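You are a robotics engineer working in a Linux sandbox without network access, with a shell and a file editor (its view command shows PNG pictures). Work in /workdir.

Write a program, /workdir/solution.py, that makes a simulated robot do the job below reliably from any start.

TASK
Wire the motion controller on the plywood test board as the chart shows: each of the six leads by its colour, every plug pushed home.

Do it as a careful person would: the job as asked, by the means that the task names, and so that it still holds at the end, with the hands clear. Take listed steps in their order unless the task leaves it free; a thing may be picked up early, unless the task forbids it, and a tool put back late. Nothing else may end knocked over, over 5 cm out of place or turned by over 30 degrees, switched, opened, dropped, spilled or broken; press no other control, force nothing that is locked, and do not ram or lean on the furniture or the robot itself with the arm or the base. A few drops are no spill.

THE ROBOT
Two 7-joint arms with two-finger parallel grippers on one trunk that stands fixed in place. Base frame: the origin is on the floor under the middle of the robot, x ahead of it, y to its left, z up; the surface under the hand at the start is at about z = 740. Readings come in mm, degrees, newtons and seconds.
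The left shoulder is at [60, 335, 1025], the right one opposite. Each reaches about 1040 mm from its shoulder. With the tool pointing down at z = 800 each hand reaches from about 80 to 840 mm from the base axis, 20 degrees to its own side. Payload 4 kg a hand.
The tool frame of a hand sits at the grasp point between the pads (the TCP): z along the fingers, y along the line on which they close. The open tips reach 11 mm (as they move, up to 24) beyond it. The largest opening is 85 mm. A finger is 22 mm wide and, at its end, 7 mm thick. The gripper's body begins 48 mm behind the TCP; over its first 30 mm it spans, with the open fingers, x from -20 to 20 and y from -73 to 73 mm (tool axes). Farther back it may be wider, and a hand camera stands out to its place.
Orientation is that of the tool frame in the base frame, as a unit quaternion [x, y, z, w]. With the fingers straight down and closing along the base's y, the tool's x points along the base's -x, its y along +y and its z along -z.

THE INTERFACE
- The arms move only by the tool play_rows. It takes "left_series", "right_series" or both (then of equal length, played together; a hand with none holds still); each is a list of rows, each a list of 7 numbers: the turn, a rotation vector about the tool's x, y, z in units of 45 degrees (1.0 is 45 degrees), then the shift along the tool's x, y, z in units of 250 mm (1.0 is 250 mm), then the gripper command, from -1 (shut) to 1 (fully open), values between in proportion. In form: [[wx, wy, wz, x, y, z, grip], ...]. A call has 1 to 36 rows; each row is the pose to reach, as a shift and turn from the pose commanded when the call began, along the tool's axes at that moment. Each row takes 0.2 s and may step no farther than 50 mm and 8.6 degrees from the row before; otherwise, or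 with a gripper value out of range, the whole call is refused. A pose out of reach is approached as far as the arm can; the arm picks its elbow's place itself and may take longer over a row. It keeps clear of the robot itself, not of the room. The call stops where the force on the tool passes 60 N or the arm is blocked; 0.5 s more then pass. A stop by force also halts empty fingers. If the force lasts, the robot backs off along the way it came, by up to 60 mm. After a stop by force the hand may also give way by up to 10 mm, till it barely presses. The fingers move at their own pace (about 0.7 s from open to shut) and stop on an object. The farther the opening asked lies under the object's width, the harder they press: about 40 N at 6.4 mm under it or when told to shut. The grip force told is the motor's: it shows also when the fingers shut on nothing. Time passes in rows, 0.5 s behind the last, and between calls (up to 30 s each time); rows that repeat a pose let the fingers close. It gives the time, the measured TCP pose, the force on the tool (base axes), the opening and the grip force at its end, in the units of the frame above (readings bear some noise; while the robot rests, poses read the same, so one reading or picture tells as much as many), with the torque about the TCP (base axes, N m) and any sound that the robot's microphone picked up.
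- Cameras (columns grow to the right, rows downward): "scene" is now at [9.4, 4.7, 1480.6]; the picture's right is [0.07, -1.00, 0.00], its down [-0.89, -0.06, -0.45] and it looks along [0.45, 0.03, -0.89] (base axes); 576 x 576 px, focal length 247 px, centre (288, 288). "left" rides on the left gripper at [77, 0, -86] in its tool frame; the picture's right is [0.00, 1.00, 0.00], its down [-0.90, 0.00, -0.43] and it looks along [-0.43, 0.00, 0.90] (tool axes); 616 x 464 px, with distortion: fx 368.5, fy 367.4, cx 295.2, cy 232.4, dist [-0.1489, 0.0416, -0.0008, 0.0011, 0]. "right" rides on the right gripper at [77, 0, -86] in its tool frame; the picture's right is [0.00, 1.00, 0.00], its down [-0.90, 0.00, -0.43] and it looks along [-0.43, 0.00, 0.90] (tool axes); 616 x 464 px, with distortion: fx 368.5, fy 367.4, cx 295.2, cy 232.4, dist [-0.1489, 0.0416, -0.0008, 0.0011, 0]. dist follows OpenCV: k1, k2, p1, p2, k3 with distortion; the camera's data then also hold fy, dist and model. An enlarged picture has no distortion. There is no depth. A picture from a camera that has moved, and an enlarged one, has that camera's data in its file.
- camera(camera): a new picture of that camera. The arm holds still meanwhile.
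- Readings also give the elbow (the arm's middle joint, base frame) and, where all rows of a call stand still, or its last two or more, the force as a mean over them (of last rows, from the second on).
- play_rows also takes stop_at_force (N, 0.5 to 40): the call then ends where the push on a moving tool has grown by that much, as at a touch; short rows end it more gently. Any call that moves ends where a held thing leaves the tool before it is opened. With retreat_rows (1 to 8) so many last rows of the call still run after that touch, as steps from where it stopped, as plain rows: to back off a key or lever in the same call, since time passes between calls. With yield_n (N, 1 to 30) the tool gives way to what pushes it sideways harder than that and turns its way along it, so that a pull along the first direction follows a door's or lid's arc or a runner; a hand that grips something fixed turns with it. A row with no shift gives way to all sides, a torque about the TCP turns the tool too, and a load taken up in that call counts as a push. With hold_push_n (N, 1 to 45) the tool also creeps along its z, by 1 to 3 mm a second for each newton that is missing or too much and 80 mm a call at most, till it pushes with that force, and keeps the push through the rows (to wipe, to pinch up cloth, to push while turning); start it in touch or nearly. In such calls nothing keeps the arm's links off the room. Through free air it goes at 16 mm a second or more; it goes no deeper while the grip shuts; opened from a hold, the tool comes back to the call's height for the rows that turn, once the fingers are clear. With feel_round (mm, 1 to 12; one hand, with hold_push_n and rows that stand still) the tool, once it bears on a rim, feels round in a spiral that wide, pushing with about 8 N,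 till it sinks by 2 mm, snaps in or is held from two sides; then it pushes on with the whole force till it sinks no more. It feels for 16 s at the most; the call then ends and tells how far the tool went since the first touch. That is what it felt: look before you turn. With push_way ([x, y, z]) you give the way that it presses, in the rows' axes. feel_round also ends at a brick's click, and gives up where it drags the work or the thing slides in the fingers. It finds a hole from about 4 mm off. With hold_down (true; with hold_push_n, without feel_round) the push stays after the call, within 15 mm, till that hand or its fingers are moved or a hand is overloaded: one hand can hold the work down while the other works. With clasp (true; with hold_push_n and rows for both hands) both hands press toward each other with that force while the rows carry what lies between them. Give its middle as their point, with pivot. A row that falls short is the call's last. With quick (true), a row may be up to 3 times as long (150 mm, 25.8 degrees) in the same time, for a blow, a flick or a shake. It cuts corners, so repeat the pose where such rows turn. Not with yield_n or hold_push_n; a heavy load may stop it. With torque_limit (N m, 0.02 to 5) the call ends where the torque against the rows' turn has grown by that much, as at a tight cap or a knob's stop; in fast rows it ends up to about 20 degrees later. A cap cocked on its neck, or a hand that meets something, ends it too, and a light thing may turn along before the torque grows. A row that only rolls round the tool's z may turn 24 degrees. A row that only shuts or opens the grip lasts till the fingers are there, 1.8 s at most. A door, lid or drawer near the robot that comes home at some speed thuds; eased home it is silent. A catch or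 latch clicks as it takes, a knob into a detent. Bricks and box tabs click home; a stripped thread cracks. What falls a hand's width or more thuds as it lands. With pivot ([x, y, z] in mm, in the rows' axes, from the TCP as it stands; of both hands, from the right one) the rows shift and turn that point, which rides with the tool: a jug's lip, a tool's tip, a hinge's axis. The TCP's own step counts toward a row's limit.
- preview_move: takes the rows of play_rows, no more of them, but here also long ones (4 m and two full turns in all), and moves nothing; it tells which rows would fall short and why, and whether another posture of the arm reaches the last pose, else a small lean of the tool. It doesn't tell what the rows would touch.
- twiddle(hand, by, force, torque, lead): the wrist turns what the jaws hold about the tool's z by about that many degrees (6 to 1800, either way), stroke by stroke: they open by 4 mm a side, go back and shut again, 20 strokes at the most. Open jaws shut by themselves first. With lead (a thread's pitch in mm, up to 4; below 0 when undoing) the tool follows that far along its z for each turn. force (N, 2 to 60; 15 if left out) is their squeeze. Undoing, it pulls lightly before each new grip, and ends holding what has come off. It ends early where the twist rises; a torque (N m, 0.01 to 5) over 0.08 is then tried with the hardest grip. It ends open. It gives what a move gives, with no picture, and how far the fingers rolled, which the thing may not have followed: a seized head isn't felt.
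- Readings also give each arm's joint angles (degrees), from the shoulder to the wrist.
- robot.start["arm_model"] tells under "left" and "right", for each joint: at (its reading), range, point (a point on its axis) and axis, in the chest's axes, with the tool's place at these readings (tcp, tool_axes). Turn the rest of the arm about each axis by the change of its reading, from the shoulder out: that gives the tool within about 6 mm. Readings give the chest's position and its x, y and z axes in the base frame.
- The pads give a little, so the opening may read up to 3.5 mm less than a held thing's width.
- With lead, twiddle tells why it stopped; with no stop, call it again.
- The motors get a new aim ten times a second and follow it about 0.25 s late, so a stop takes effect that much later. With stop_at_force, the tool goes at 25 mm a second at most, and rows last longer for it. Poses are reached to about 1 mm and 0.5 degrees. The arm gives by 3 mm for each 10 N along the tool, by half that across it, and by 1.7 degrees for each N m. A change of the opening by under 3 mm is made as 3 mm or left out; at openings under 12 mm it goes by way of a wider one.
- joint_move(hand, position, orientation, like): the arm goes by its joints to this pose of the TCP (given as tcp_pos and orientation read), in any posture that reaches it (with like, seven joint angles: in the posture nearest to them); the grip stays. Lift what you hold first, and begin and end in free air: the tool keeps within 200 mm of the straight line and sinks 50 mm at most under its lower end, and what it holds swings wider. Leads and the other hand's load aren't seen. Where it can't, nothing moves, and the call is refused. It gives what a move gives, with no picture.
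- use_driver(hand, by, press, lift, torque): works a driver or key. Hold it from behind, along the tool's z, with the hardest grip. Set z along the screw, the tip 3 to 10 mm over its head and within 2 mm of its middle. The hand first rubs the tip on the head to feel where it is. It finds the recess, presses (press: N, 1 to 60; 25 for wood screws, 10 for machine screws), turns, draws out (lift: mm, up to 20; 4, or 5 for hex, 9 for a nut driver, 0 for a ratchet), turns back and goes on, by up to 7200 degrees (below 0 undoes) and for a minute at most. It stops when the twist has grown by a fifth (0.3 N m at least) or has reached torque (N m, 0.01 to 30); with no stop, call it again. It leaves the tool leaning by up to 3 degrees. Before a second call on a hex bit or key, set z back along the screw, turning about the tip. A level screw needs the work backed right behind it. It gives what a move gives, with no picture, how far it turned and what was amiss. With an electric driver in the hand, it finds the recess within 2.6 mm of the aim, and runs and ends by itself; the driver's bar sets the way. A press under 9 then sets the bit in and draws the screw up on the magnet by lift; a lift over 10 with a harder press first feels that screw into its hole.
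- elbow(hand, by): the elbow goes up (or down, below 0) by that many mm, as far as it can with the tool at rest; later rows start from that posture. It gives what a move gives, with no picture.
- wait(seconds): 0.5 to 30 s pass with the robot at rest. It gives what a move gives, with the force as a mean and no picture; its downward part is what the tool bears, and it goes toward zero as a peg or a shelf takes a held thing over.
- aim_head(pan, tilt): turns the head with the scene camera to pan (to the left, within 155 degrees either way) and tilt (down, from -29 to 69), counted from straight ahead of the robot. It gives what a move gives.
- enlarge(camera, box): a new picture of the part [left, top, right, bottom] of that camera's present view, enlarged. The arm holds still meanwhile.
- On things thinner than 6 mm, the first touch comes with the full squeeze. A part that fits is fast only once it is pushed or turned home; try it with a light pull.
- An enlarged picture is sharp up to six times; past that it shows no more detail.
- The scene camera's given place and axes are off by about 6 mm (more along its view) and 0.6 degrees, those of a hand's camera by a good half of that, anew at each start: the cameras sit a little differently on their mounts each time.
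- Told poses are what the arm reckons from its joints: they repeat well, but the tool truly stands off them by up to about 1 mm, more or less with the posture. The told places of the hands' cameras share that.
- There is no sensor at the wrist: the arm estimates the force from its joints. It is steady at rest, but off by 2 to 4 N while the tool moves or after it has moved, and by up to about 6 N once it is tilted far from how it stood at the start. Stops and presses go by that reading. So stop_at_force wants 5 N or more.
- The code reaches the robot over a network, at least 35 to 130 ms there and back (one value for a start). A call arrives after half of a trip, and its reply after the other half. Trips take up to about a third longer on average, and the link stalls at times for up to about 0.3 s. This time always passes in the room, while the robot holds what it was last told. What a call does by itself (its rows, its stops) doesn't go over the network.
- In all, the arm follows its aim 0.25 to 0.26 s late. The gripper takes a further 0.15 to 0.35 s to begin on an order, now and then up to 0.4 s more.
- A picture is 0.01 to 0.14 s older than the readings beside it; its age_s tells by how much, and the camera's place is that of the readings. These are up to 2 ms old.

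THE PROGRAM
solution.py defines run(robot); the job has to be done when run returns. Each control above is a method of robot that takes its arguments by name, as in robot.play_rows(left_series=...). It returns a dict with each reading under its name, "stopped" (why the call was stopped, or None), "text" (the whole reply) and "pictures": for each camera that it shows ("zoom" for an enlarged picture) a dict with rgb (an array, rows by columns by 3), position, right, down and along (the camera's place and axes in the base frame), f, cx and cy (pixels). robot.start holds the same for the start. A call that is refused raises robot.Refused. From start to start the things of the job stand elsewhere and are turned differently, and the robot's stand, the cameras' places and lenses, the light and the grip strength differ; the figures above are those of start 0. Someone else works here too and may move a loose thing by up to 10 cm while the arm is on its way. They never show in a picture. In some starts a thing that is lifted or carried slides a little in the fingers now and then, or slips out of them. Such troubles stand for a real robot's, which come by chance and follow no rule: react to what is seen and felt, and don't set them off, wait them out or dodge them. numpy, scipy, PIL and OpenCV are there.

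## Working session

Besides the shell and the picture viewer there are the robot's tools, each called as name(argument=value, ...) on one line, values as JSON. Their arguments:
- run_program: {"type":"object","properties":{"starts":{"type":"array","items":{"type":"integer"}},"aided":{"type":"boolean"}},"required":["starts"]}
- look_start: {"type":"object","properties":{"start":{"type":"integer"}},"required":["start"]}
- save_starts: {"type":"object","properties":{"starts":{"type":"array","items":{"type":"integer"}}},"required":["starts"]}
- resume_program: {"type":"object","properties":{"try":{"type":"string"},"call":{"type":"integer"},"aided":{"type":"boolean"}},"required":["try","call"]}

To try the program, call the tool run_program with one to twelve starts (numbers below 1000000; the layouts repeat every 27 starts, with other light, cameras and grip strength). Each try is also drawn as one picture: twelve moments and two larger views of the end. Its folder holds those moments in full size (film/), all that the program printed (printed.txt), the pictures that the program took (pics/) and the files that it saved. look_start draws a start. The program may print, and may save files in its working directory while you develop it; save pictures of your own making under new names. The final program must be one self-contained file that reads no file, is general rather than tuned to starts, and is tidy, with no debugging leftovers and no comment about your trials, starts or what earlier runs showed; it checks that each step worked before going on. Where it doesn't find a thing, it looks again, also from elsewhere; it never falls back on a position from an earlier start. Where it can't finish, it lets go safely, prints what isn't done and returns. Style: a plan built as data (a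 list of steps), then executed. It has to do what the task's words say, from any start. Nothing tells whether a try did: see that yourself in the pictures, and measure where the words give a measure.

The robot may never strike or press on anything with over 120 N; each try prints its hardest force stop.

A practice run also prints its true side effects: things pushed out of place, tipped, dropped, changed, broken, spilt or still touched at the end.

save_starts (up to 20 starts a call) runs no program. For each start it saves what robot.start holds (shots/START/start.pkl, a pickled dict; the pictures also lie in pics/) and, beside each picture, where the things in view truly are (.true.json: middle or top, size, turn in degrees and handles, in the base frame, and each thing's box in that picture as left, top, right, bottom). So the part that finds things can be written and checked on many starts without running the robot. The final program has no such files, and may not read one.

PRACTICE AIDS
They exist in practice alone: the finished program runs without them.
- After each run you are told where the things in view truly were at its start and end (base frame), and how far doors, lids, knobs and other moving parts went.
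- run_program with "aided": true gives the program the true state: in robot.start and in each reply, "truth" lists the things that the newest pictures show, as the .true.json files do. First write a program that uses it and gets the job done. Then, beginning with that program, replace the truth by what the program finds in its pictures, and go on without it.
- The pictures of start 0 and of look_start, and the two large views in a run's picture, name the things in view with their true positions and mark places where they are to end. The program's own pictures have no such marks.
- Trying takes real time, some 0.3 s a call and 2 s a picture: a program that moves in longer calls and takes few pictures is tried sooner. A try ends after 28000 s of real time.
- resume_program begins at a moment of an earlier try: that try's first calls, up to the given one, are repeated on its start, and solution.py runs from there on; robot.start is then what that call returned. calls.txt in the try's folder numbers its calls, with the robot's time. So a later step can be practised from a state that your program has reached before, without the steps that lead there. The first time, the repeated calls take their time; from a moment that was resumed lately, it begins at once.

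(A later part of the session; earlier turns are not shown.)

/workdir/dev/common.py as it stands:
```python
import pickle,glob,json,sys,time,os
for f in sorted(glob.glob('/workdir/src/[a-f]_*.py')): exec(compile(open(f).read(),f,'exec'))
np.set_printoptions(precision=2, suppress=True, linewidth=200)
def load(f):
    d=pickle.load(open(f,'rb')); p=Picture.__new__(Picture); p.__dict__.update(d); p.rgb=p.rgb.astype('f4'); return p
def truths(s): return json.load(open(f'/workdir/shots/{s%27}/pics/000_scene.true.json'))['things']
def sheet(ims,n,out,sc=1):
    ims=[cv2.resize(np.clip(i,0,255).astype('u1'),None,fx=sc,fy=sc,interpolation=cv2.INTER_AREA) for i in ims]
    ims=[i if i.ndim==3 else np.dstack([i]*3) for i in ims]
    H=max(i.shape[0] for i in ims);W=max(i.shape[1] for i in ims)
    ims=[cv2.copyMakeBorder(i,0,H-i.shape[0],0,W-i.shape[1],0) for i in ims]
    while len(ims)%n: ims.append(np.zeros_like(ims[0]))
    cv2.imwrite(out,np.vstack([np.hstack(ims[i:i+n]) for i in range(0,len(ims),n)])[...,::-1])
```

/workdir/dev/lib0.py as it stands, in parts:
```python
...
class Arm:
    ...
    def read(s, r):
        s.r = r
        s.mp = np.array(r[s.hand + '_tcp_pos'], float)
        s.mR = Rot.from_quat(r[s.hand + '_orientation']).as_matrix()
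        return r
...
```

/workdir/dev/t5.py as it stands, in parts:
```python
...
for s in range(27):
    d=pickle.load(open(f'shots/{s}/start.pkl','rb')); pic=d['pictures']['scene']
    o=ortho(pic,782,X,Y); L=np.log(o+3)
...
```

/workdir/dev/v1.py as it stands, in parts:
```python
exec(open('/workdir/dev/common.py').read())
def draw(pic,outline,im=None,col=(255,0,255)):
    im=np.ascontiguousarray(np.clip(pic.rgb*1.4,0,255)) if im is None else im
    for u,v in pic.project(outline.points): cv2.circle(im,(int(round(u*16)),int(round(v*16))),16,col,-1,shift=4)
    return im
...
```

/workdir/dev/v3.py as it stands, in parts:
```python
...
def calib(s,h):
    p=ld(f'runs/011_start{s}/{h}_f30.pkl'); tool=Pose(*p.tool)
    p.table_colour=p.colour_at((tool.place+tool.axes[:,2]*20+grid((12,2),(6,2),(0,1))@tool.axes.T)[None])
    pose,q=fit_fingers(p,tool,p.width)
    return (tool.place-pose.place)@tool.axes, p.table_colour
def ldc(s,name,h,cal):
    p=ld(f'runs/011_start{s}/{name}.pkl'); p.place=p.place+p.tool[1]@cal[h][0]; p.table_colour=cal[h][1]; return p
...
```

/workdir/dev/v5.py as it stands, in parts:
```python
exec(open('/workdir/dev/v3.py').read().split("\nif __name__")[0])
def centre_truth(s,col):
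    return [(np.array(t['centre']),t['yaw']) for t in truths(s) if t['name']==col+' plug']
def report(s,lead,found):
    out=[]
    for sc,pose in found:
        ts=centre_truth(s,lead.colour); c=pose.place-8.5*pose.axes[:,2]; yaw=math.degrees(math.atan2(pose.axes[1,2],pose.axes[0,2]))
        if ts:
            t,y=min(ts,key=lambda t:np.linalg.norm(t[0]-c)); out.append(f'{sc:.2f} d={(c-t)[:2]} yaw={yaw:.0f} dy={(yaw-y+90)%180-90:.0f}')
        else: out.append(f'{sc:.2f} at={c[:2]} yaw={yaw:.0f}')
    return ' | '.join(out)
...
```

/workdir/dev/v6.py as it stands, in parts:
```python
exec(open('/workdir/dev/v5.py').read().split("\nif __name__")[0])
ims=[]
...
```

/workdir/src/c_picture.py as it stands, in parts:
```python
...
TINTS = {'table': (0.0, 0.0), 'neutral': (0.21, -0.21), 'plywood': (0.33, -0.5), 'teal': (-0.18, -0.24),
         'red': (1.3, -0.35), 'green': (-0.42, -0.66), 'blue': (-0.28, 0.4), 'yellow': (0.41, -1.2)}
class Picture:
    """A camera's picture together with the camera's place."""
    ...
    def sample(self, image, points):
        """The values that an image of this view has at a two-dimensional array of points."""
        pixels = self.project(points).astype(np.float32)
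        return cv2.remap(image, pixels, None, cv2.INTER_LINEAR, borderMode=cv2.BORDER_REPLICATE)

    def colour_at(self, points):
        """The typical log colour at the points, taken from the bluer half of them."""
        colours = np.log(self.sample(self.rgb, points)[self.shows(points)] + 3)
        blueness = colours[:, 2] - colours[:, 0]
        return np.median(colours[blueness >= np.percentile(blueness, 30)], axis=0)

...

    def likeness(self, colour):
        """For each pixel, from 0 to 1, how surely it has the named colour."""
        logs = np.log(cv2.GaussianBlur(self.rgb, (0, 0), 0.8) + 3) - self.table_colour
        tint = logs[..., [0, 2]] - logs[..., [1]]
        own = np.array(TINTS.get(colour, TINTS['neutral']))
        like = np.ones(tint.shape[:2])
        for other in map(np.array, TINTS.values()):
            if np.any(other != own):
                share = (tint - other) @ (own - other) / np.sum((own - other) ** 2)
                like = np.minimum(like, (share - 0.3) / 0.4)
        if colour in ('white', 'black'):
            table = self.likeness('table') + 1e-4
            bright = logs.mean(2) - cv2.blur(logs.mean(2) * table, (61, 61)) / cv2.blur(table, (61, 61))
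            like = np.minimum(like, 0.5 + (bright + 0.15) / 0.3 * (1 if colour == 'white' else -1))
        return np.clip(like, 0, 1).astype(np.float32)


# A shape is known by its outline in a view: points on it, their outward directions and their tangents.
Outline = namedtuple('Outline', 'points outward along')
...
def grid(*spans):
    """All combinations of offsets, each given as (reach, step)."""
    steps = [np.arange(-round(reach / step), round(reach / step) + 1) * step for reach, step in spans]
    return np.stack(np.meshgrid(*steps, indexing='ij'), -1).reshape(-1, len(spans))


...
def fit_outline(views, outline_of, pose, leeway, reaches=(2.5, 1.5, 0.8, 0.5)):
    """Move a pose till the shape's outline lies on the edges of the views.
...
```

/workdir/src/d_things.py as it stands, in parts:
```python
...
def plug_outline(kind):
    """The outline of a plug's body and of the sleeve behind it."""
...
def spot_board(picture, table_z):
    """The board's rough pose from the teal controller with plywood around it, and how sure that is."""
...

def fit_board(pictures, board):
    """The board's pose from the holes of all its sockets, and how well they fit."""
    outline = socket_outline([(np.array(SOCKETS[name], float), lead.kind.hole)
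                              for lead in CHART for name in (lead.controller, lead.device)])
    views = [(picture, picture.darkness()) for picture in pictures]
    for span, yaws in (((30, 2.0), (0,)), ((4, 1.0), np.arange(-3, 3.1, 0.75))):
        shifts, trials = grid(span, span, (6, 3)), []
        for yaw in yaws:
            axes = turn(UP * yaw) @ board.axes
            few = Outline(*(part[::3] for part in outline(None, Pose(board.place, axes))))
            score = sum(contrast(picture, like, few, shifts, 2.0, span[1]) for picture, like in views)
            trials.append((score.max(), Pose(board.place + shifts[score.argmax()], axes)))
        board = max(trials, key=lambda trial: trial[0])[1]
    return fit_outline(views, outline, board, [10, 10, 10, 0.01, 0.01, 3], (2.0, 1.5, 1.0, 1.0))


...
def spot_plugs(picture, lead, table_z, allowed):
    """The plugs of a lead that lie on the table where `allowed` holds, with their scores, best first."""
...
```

View /workdir/out/a.png

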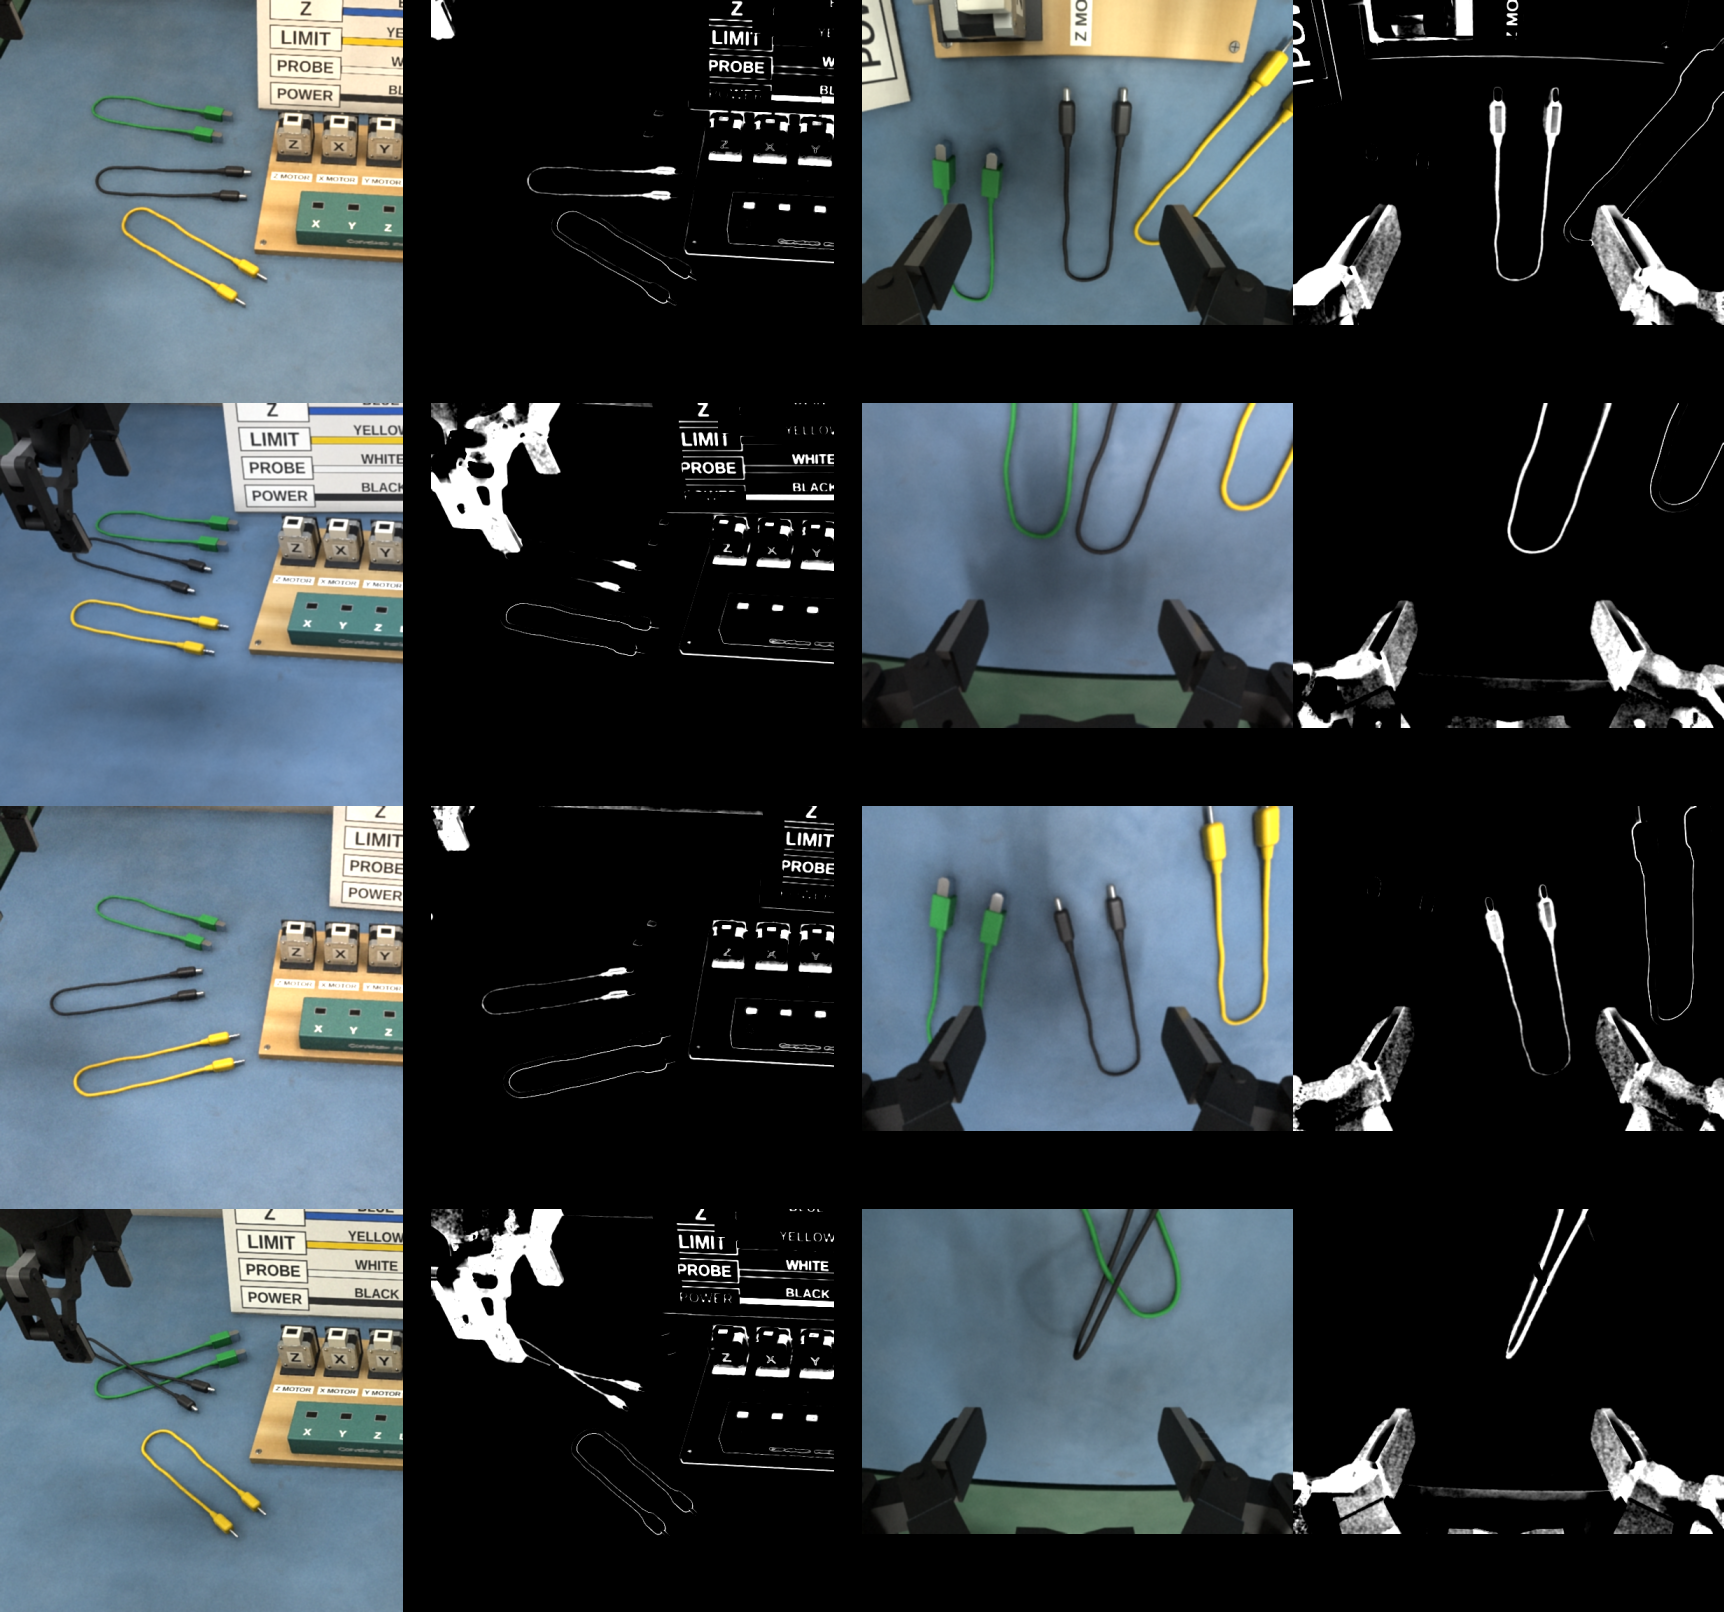

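```bash
cd /workdir; python3 - <<'E'
s=open('src/c_picture.py').read()
a=s.index('    def likeness'); b=s.index('# A shape is known')
s=s[:a]+'''    def likeness(self, colour):
        """For each pixel, from 0 to 1, how surely it has the named colour."""
        logs = np.log(cv2.GaussianBlur(self.rgb, (0, 0), 0.8) + 3) - self.table_colour
        tint = logs[..., [0, 2]] - logs[..., [1]]
        own = np.array(TINTS.get(colour, TINTS['neutral']))
        rather = {name: ((tint - other) @ (own - other) / np.sum((own - other) ** 2) - 0.3) / 0.4
                  for name, other in TINTS.items() if np.any(other != own)}
        if colour in ('white', 'black'):
            table = self.likeness('table') + 1e-4
            bright = logs.mean(2) - cv2.blur(logs.mean(2) * table, (61, 61)) / cv2.blur(table, (61, 61))
            rather['opposite'] = 1 + (bright if colour == 'white' else -bright) / 0.3
            if colour == 'black':
                rather['table'] = np.maximum(rather['table'], (-bright - 0.25) / 0.25)
        return np.clip(np.min(list(rather.values()), axis=0), 0, 1).astype(np.float32)


'''+s[b:]
open('src/c_picture.py','w').write(s)
E
python3 dev/v5.py | grep -v "yellow\|green\|red\|blue"
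cat > dev/v7.py <<'E'
exec(open('/workdir/dev/v5.py').read().split("\nif __name__")[0])
ims=[]
for s in (3,12,19,22):
    cal={h:calib(s,h) for h in ('right','left')}
    for lead in CHART:
        h='left' if lead.colour in ('yellow','black','green') else 'right'
        try: p=ldc(s,'pick_'+lead.colour,h,cal)
        except FileNotFoundError: continue
        t=time.time(); f=spot_plugs(p,lead,740,lambda p:1); t1=time.time()-t
        g=[]; im=np.ascontiguousarray(p.rgb*1.3)
        for sc,pose in f:
            pose,q=fit_outline([(p,p.likeness(lead.colour))],plug_outline(lead.kind),pose,[5,0.3,5,3,10,0.1],(3,2,1.5,1)); g.append((q,pose)); draw(p,plug_outline(lead.kind)(p,pose),im)
        print(s,lead.colour,[round(float(x[0]),2) for x in f],report(s,lead,g),round(t1,2)); ims.append(im)
sheet(ims,6,'out/a.png',0.53)
E
python3 dev/v7.py
```

```text
3 sl [ 96.88 112.89 124.19] [ 80.61  95.17 105.02]
    white 0.52 d=[ 66.1  468.56] yaw=-168 dy=73 | 0.44 d=[229.5 492. ] yaw=0 dy=61 0.52
    black 0.89 at=[610.97 190.52] yaw=-84 | 0.80 at=[651.47 190.52] yaw=-84 0.48
3 sr [ 96.88 112.89 124.19] [68.62 81.19 90.2 ]
    white 0.93 d=[ 22.03 -13.52] yaw=96 dy=-8 | 0.89 d=[ 23.53 -13.52] yaw=96 dy=-23 0.48
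    black 0.52 at=[ 745.89 -514.17] yaw=156 | 0.44 at=[ 905.61 -586.83] yaw=-24 0.46
12 sl [ 89.02 111.07 137.02] [ 66.05  85.23 107.21]
    white 0.54 d=[ 53.47 484.98] yaw=84 dy=1 | 0.50 d=[146.11 710.33] yaw=24 dy=-75 0.48
    black 0.81 at=[668.53 418.52] yaw=-96 | 0.75 at=[706.61 406.72] yaw=-108 0.49
12 sr [ 89.02 111.07 137.02] [ 69.33  88.47 111.03]
    white 0.91 d=[14.97 -2.52] yaw=84 dy=-15 | 0.90 d=[12.97 -2.52] yaw=84 dy=1 0.49
    black 0.49 at=[ 703.4  -147.94] yaw=-12 0.48
19 sl [102.16 121.86 140.93] [ 85.38 102.56 119.06]
    white 0.45 d=[236.5 393. ] yaw=0 dy=-88 | 0.44 d=[197.6  390.56] yaw=-168 dy=-76 0.47
    black 0.83 at=[650.89 259.72] yaw=-72 | 0.82 at=[611.89 249.22] yaw=-72 0.48
19 sr [102.16 121.86 140.93] [ 72.46  87.19 101.32]
    white 0.89 d=[15.97 -4.02] yaw=84 dy=1 | 0.86 d=[17.39 -4.72] yaw=72 dy=-16 0.5
    black 0.52 at=[ 781.39 -580.28] yaw=-72 | 0.50 at=[ 742.89 -491.67] yaw=156 0.5
22 sl [ 80.21  99.25 113.11] [ 70.47  88.91 102.14]
    white 0.53 d=[ 88.47 493.98] yaw=84 dy=28 | 0.46 d=[249.9  545.94] yaw=12 dy=-44 0.52
    black 0.93 at=[656.25 398.1 ] yaw=-120 | 0.88 at=[685.61 385.72] yaw=-108 0.51
22 sr [ 80.21  99.25 113.11] [65.17 81.93 94.35]
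    white 0.94 d=[1.25 8.9 ] yaw=60 dy=66 | 0.74 d=[ 17.75 -10.6 ] yaw=60 dy=66 0.5
    black 0.48 at=[ 686.89 -219.22] yaw=72 | 0.44 at=[693. -93.] yaw=0 0.51
3 white [0.9, 0.87] 0.79 d=[-0.53  5.05] yaw=103 dy=-16 | 0.86 d=[-1.05  4.47] yaw=103 dy=-1 0.47
3 yellow [1.0, 1.0] 0.79 d=[-0.02 -4.11] yaw=-121 dy=-15 | 0.98 d=[-0.42 -2.98] yaw=-120 dy=-5 0.46
3 black [0.87, 0.81] 1.00 at=[635.02 189.72] yaw=-90 | 0.70 at=[596.   187.69] yaw=-87 0.5
3 green [0.93, 0.9] 0.77 d=[ 0.06 -5.46] yaw=-101 dy=-9 | 0.75 d=[ 1.31 -1.22] yaw=-100 dy=-5 0.54
3 red [0.95, 0.92] 0.86 d=[0.05 5.03] yaw=87 dy=-11 | 0.88 d=[-0.68  0.94] yaw=88 dy=-3 0.52
3 blue [0.92, 0.9] 0.67 d=[-1.93  5.07] yaw=110 dy=-10 | 0.88 d=[-0.54 -0.01] yaw=110 dy=-3 0.52
12 white [0.97, 0.95] 0.95 d=[0.88 2.88] yaw=82 dy=-17 | 0.93 d=[0.89 2.41] yaw=81 dy=-2 0.42
12 yellow [0.99, 0.97] 0.95 d=[ 0.14 -4.78] yaw=-99 dy=-13 | 1.00 d=[-1.39 -4.73] yaw=-101 dy=-5 0.34
12 black [0.51, 0.51] 0.41 at=[836.06 638.45] yaw=-89 | 0.40 at=[837.01 666.38] yaw=-111 0.41
12 green [0.98, 0.91] 0.77 d=[-0.08 -5.38] yaw=-97 dy=-9 | 0.88 d=[-0.97 -1.24] yaw=-96 dy=-5 0.48
12 red [0.89, 0.86] 0.84 d=[-0.85 -0.47] yaw=69 dy=-3 | 0.86 d=[1.31 3.07] yaw=68 dy=-11 0.46
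12 blue [0.88, 0.86] 0.78 d=[ 0.1  -1.58] yaw=105 dy=-1 | 0.83 d=[-0.57  3.  ] yaw=102 dy=-11 0.46
19 white [0.95, 0.9] 0.95 d=[-0.17  2.4 ] yaw=82 dy=-1 | 0.93 d=[0.09 3.3 ] yaw=79 dy=-9 0.48
19 yellow [1.0, 1.0] 0.93 d=[ 1.19 -2.71] yaw=-72 dy=-4 | 0.93 d=[ 2.4  -4.74] yaw=-73 dy=-15 0.35
19 black [0.98, 0.94] 1.00 at=[642.49 261.96] yaw=-77 | 0.74 at=[603.48 251.38] yaw=-76 0.42
19 green [0.93, 0.92] 0.73 d=[-0.94 -4.92] yaw=-109 dy=-9 | 0.83 d=[-0.08 -1.39] yaw=-109 dy=-6 0.46
19 red [0.9, 0.89] 0.70 d=[-0.65  3.61] yaw=93 dy=-2 | 0.81 d=[-0.16 -0.61] yaw=99 dy=-16 0.49
19 blue [0.92, 0.88] 0.73 d=[ 0.2  -1.21] yaw=108 dy=-2 | 0.67 d=[-2.08  3.59] yaw=108 dy=-9 0.47
22 white [0.95, 0.9] 0.93 d=[0.75 1.42] yaw=60 dy=4 | 0.79 d=[0.28 2.54] yaw=67 dy=73 0.44
22 yellow [0.99, 0.99] 0.98 d=[-1.88  1.72] yaw=-128 dy=-4 | 0.93 d=[-1.13  1.39] yaw=-128 dy=-14 0.35
22 black [0.75, 0.53] 0.56 at=[723.62 563.83] yaw=74 | 0.41 at=[824.5  635.53] yaw=-89 0.44
22 green [0.91, 0.91] 0.66 d=[-1.67  2.73] yaw=-62 dy=53 | 0.58 d=[-2.27  2.62] yaw=-61 dy=-82 0.48
22 red [0.94, 0.94] 0.86 d=[0.36 3.29] yaw=88 dy=-90 | 0.83 d=[ 0.16 -1.18] yaw=86 dy=-74 0.47
22 blue [0.87, 0.87] 0.83 d=[0.06 2.77] yaw=82 dy=-10 | 0.88 d=[-0.41 -1.6 ] yaw=81 dy=-4 0.49
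```

View /workdir/out/a.png

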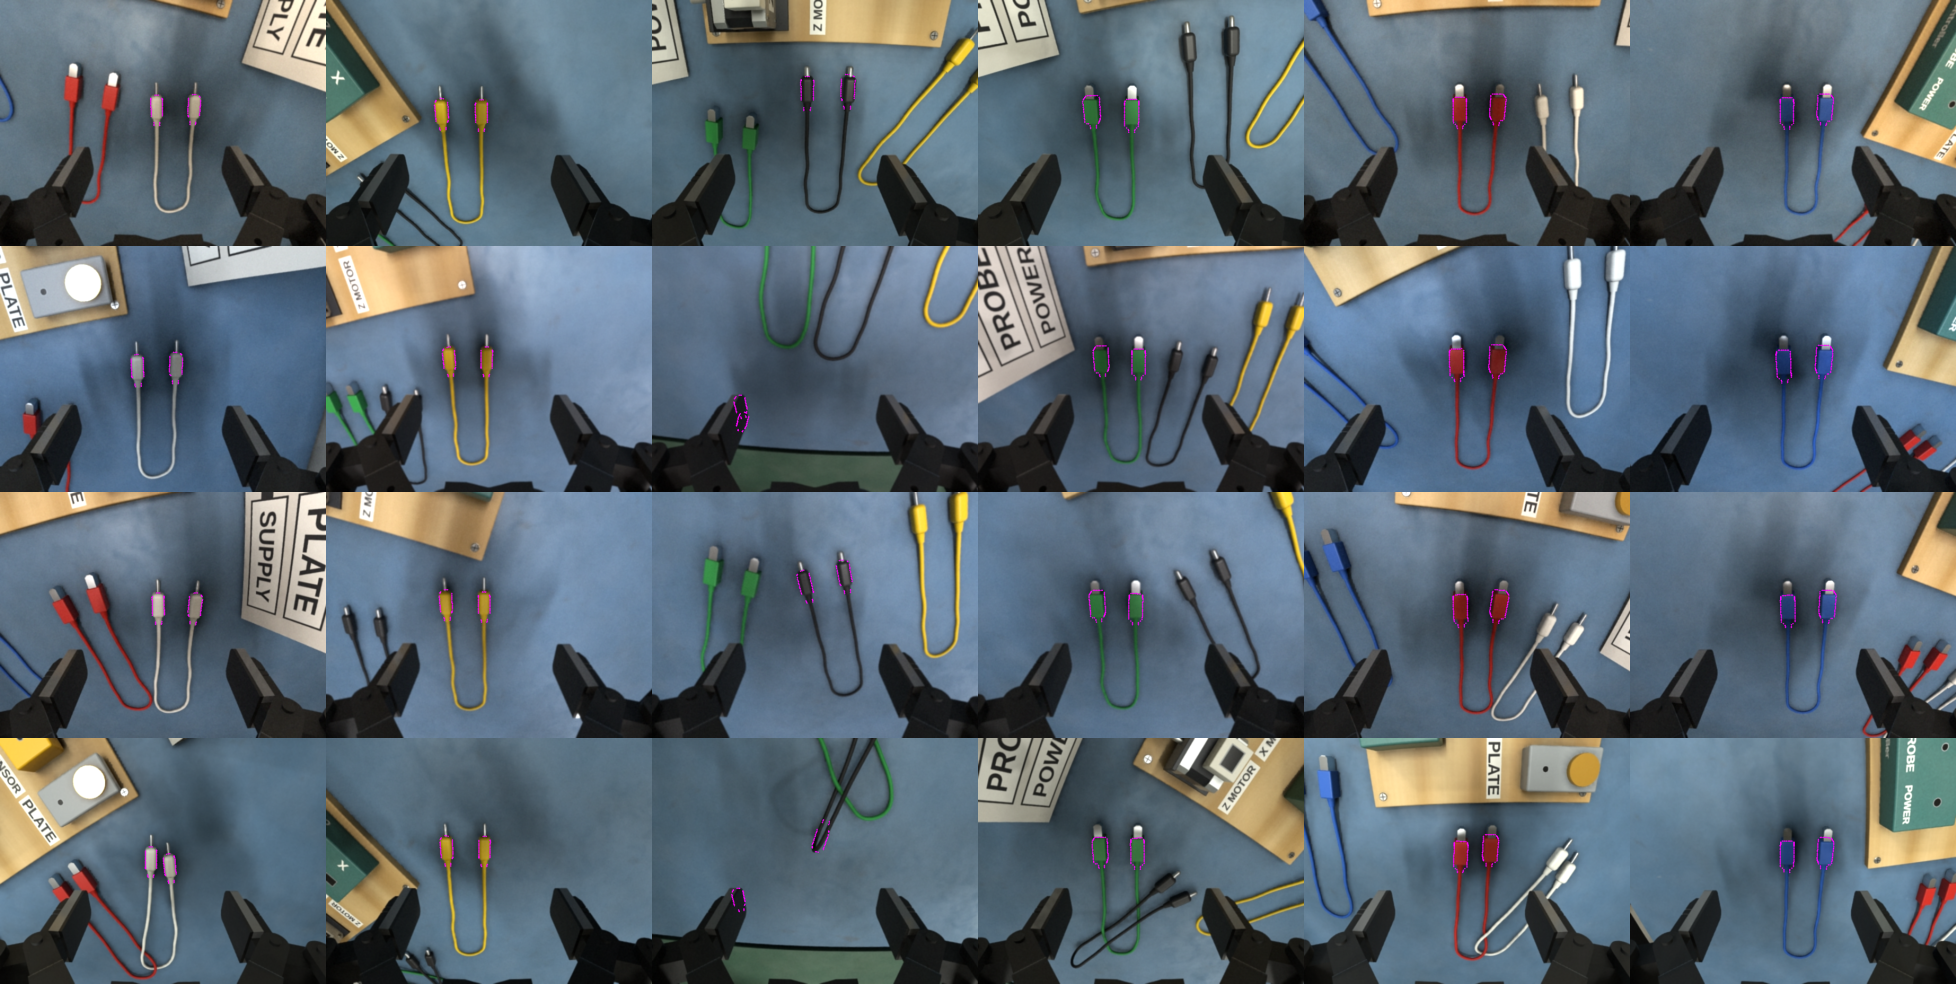

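```bash
cd /workdir; cat > dev/v8.py <<'E'
exec(open('/workdir/dev/common.py').read())
ims=[]
for s in range(27):
    st=pickle.load(open(f'shots/{s}/start.pkl','rb')); p=Picture(st['pictures']['scene'])
    p.table_colour=p.colour_at((np.array([400,50,740.])+grid((60,4),(250,4),(0,1)))[None])
    B,q=spot_board(p,740)
    x,y=np.meshgrid(np.arange(420,-260,-2.),np.arange(520,-520,-2.),indexing='ij')
    im=np.ascontiguousarray(p.sample(p.rgb,np.dstack([x+B.place[0],y+B.place[1],x*0+740])))*1.3
    for k in range(-400,401,100):
        cv2.line(im,((520-k)//2,0),((520-k)//2,340),(255,0,255),1); cv2.line(im,(0,(420-k)//2),(520,(420-k)//2),(255,0,255),1)
    for t in truths(s):
        if t['name'].endswith('plug'): c=t['centre']-B.place; cv2.circle(im,(int((520-c[1])/2),int((420-c[0])/2)),3,(255,255,0),-1)
    cv2.putText(im,f'{s} {q:.2f}',(4,20),0,0.7,(255,255,0),2); ims.append(im)
sheet(ims,5,'out/a.png',0.75)
E
python3 dev/v8.py
```

```text
(no output)
```

View /workdir/out/a.png

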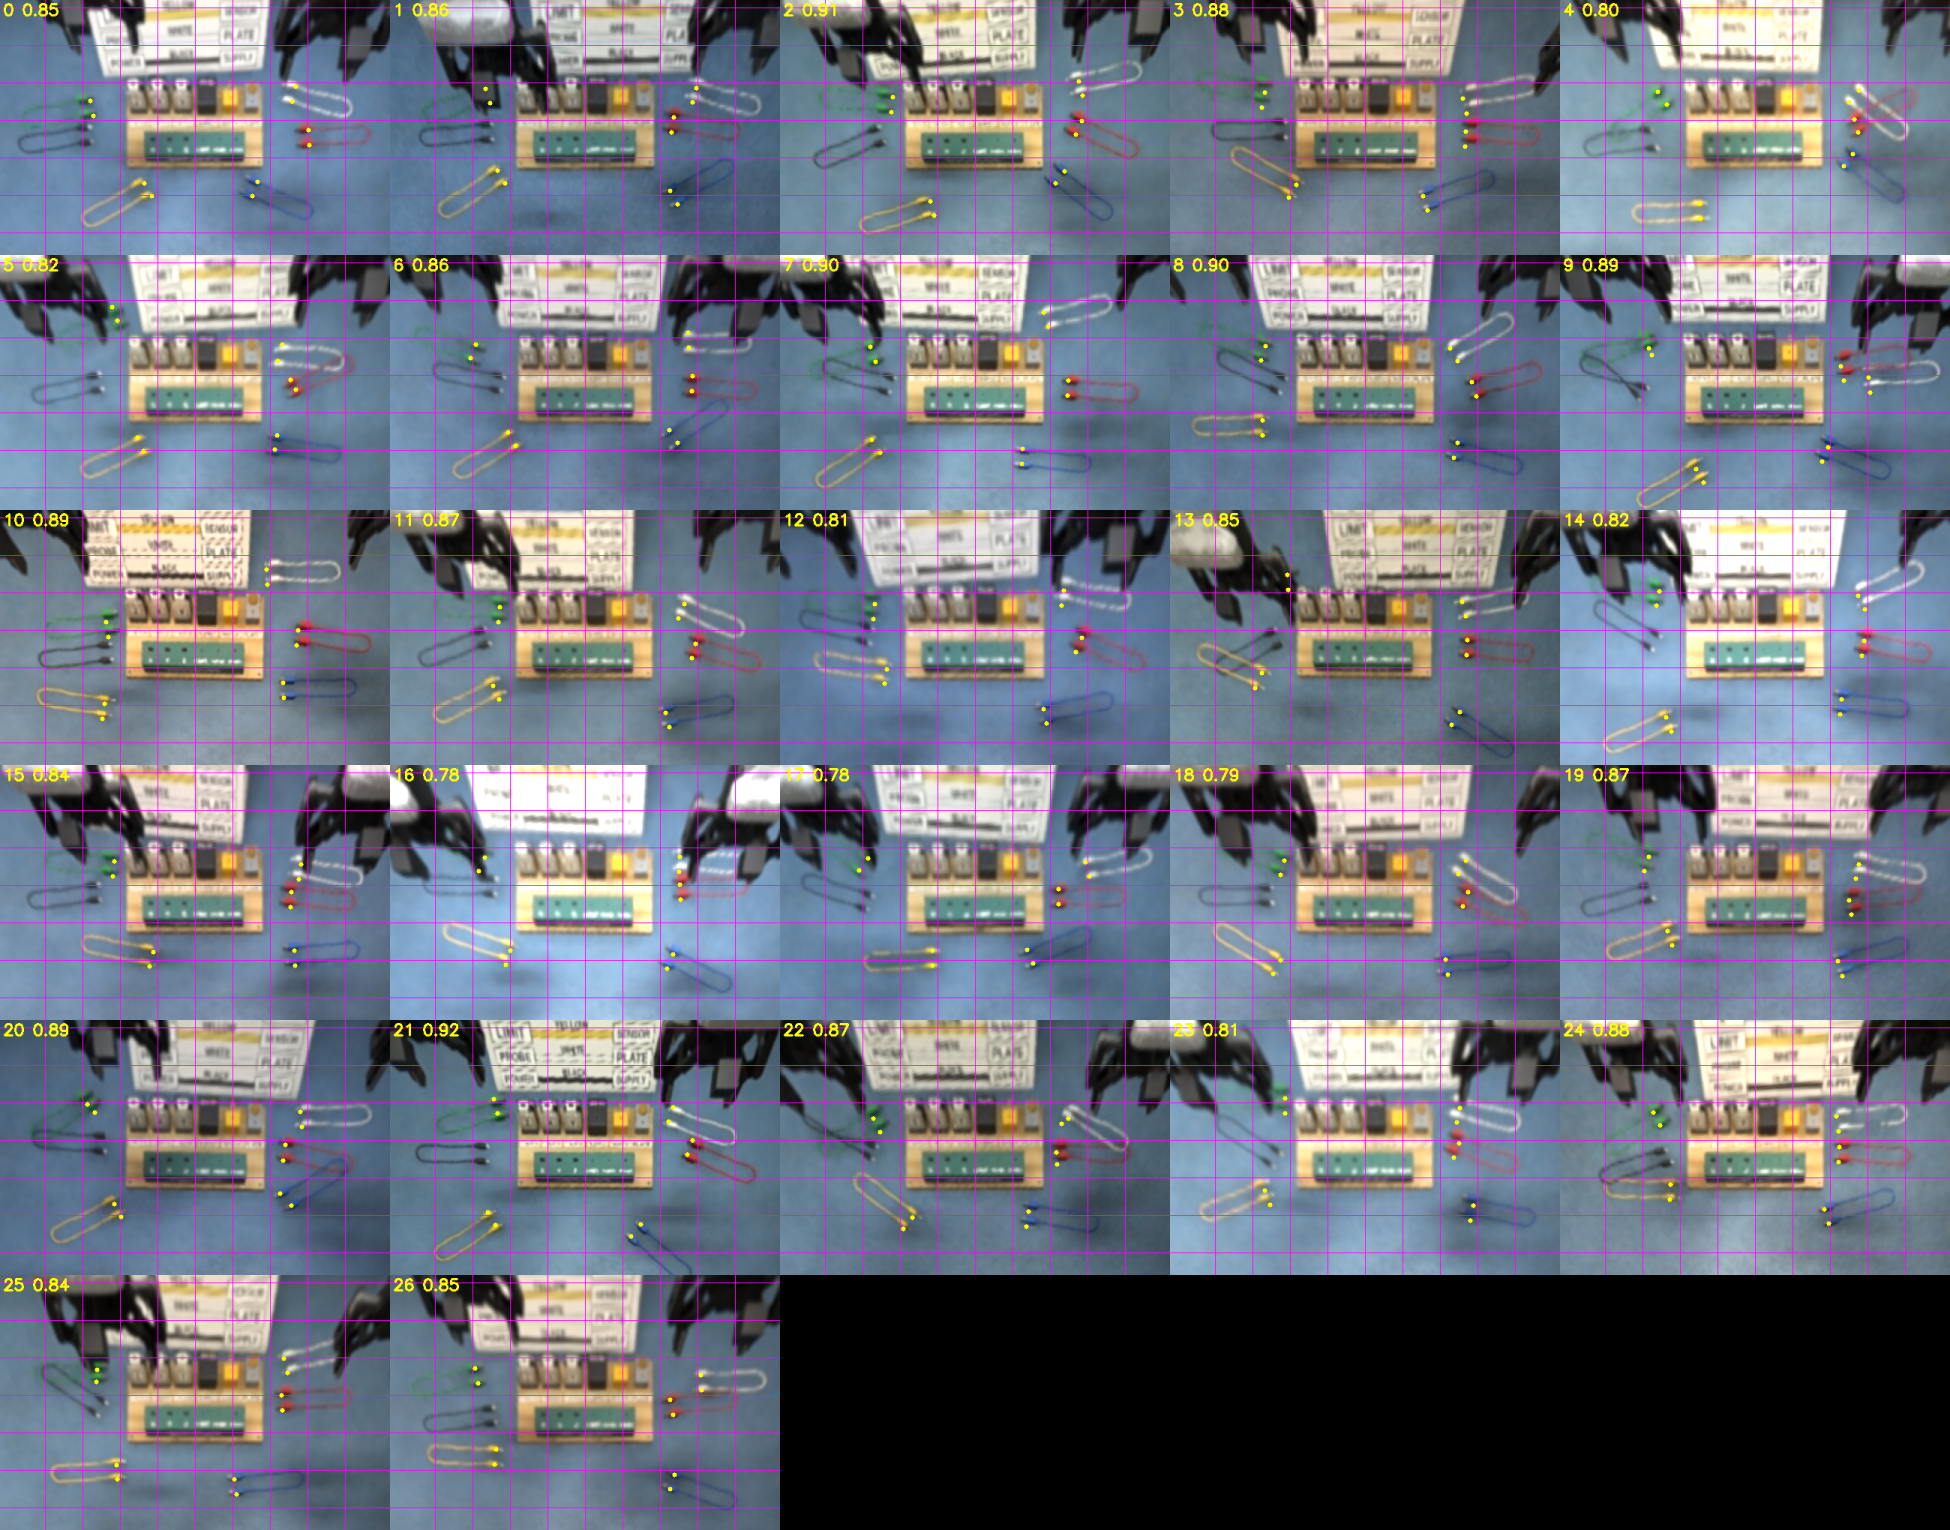

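```bash
cd /workdir; cat dev/sim1.py | head -70; sed -n 1,60p runs/008_start0/printed.txt | cut -c1-220
```

```text
exec(open('dev/lib0.py').read()); exec(open('dev/kin.py').read())
np.set_printoptions(precision=0, suppress=True, linewidth=200)
d=pickle.load(open('shots/0/start.pkl','rb'))
K={h:Chain(d,h) for h in ['left','right']}
def lean(u,deg):
    u=unit(u); a=math.radians(deg); z=-u*math.sin(a)-UP*math.cos(a); x=u*math.cos(a)-UP*math.sin(a)
    return np.column_stack([x,np.cross(z,x),z])
class S:
    def __init__(s,h,q): s.h=h; s.q=np.array(q,float); s.log=[]
    def go(s,tag,p,R,n=None):
        p0,R0,_,_=K[s.h].fk(s.q); p=np.array(p,float); rv=Rot.from_matrix(R0.T@R).as_rotvec()
        n=max(2,int(np.linalg.norm(p-p0)/30),int(np.linalg.norm(rv)/.12)); Q=[s.q];E=[];ee=0
        for i in range(1,n+1):
            s.q,e=K[s.h].ik(p0+(p-p0)*i/n,R0@Rot.from_rotvec(rv*i/n).as_matrix(),s.q,margin=0); Q.append(s.q); ee=max(ee,e); E.append(K[s.h].fk(s.q)[2][3])
        Q=np.array(Q); E=np.array(E); m=np.minimum(Q-K[s.h].lo,K[s.h].hi-Q).min(0)
        print(f'{s.h[0]} {tag:10s} q',s.q,'elbow',E[-1],'miny %.0f minz %.0f'%(E[:,1].min(),E[:,2].min()),'margin %.0f j%d'%(m.min(),m.argmin()+1),'step %.0f'%np.abs(np.diff(Q,axis=0)).max(),'ERR %.2f'%ee if ee else '')
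def top(h,p,R,q):
    q,_=K[h].ik(np.array(p,float),R,q)
    best=q
    for it in range(200):
        c=[K[h].ik(np.array(p,float),R,best+np.random.randn(7)*4) for _ in range(2)]
        for q2,e in c:
            if not e and K[h].fk(q2)[2][3][2]>K[h].fk(best)[2][3][2]: best=q2
    return best
X=np.array([1.,0,0]);Y=np.array([0,1.,0])
if __name__=='__main__':
  for Bx,By in [(545,-30),(625,138),(625,-30),(545,138)]:
    print('=====',Bx,By)
    B=np.array([Bx,By,782.]); St=np.array([Bx-160,By*0.6,0])
    parkR=np.array([400,By-330,1120.]); parkL=np.array([400,By+330,1120.])
    q=top('right',parkR,lean(-Y,0),[0,20,0,85,0,80,90]); print(q)
    R=S('right',q)
    R.go('pick',[Bx+60,By-280,765],lean(-Y,0))
    R.go('lift',[Bx-30,By-280,1130],lean(-Y,0))
    R.go('yaw',[St[0],By-280,1130],lean(X,0))
    R.go('hold',St+[0,-60,1100],lean(Y,0))
    R.go('lay',St+[0,-120,775],lean(Y,0))
    R.go('up',St+[0,-200,900],lean(X,0))
    R.go('up',St+[0,-200,900],lean(-Y,0))
    R.go('take',St+[-60,0,820],lean(-X,35))
    R.go('X',B+[0,105,50],lean(-X,35))
    R.go('POWER',B+[0,-105,30],lean(-X,35))
    R.go('park',parkR,lean(-Y,0))
    R.go('take',St+[-60,0,820],lean(-X,35))
    R.go('hold',St+[-90,0,1100],lean(-X,-20))
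    R.go('X',B+[0,105,50],lean(-X,35))
    R.go('park',parkR,lean(-Y,0))
    q=top('left',parkL,lean(Y,0),[0,20,0,85,0,80,-90]); print(q)
    L=S('left',q)
    L.go('pick',[Bx+60,By+280,765],lean(Y,0))
    L.go('lift',[Bx-30,By+280,1130],lean(Y,0))
    L.go('yaw',[St[0],By+280,1130],lean(X,0))
    L.go('hold',St+[0,60,1100],lean(-Y,0))
    L.go('lay',St+[0,120,775],lean(-Y,0))
    L.go('up',St+[0,200,900],lean(X,0))
    L.go('take',St+[0,60,820],lean(Y,35))
    L.go('ZM',B+[110,146,80],lean(Y,35))
    L.go('PLATE',B+[104,-148,30],lean(rot(UP,30)@Y,35))
    L.go('park',parkL,lean(Y,0))
    L.go('take',St+[0,60,820],lean(Y,35))
    L.go('hold',St+[0,90,1100],lean(Y,-20))
    L.go('YM',B+[110,30,80],lean(Y,35))
    L.go('park',parkL,lean(Y,0))
   like [ -9.6  22.9 -33.5 108.4 -28.1  43.3 -91.3]
jm t 14.1 p [430.2 -55.5 968.8] err [ 0.2  0.  -0.5] F [-1.9, -1.8, 0.1] w 85.1 0.0 None []
   like [ -8.4  50.4 -16.5  70.1   8.9  60.   75.6]
jm t 19.8 p [654.  304.8 835.9] err [-0.6  0.1 -0.5] F [-1.1, -0.9, -0.5] w 31.9 0.0 None []
touch t 22.4 p [654.3 304.4 764.1] err [-0.3 -0.3  1.7] F [-2.0, -1.4, 2.5] w 31.9 0.1 None []
shut t 24.9 p [654.6 304.7 765. ] err [ 0.3  0.3 -0.1] F [-1.3, -0.3, -0.3] w 14.3 39.8 None []
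(array([ 2.5,  0. , 19.1]), array([[ 1. ,  0. ,  0.1],
       [ 0. , -1. ,  0. ],
       [ 0.1, -0. , -1. ]]))
lift t 28.8 p [ 600.4  300.2 1179.7] err [ 0.4  0.2 -0.3] F [-2.2, 0.3, 0.0] w 14.0 40.1 None []
hang t 33.4 p [ 430.1   60.5 1229.7] err [ 0.1  0.5 -0.3] F [-2.6, 1.7, -3.4] w 14.0 40.1 None []
[([435.0, 47.0, 1221.0], 108.0, 158, [1196.0, 1246.0]), ([398.0, 84.0, 863.0], 106.0, 6, [838.0, 888.0])]
[([435.0, 46.0, 1221.0], 108.0, 158, [1196.0, 1246.0]), ([387.0, 99.0, 867.0], 107.0, 9, [841.0, 892.0])]
[([435.0, 46.0, 1221.0], 108.0, 158, [1196.0, 1246.0]), ([394.0, 102.0, 866.0], 108.0, 9, [841.0, 891.0])]
[([435.0, 47.0, 1221.0], 108.0, 157, [1196.0, 1246.0]), ([424.0, 85.0, 862.0], 107.0, 2, [838.0, 887.0])]
[([435.0, 47.0, 1221.0], 108.0, 157, [1196.0, 1246.0]), ([451.0, 44.0, 862.0], 102.0, 8, [837.0, 887.0])]
[([435.0, 47.0, 1221.0], 108.0, 157, [1196.0, 1246.0]), ([426.0, 58.0, 861.0], 104.0, 3, [836.0, 885.0])]
[([435.0, 47.0, 1221.0], 108.0, 157, [1196.0, 1246.0]), ([447.0, 69.0, 862.0], 105.0, 4, [837.0, 887.0])]
[([435.0, 47.0, 1221.0], 108.0, 157, [1196.0, 1246.0]), ([462.0, 61.0, 863.0], 103.0, 8, [838.0, 889.0])]
   like [  4.4  29.9 -24.7 102.4 -29.7  39.  -93.2]
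jm t 41.2 p [462.1   1.2 936.7] err [ 0.1 -0.  -0.1] F [-2.0, -2.2, -0.5] w 85.1 0.1 None []
[([435.0, 47.0, 1221.0], 108.0, 157, [1196.0, 1246.0]), ([437.0, 72.0, 862.0], 105.0, 2, [837.0, 886.0])]
[([435.0, 47.0, 1221.0], 108.0, 157, [1196.0, 1246.0]), ([460.0, 65.0, 863.0], 104.0, 7, [838.0, 888.0])]
   like [  15.1   22.5  -42.1  118.8 -115.1  -23.6  -68.6]
jm t 46.9 p [416.6  24.5 938. ] err [0.2 0.  0.1] F [-2.0, -0.6, 0.5] w 85.1 0.1 None []
[([435.0, 47.0, 1221.0], 108.0, 157, [1196.0, 1246.0]), ([430.0, 32.0, 862.0], 102.0, 8, [837.0, 887.0])]
[([435.0, 47.0, 1221.0], 108.0, 158, [1196.0, 1246.0]), ([437.0, 46.0, 862.0], 103.0, 6, [837.0, 886.0])]
```

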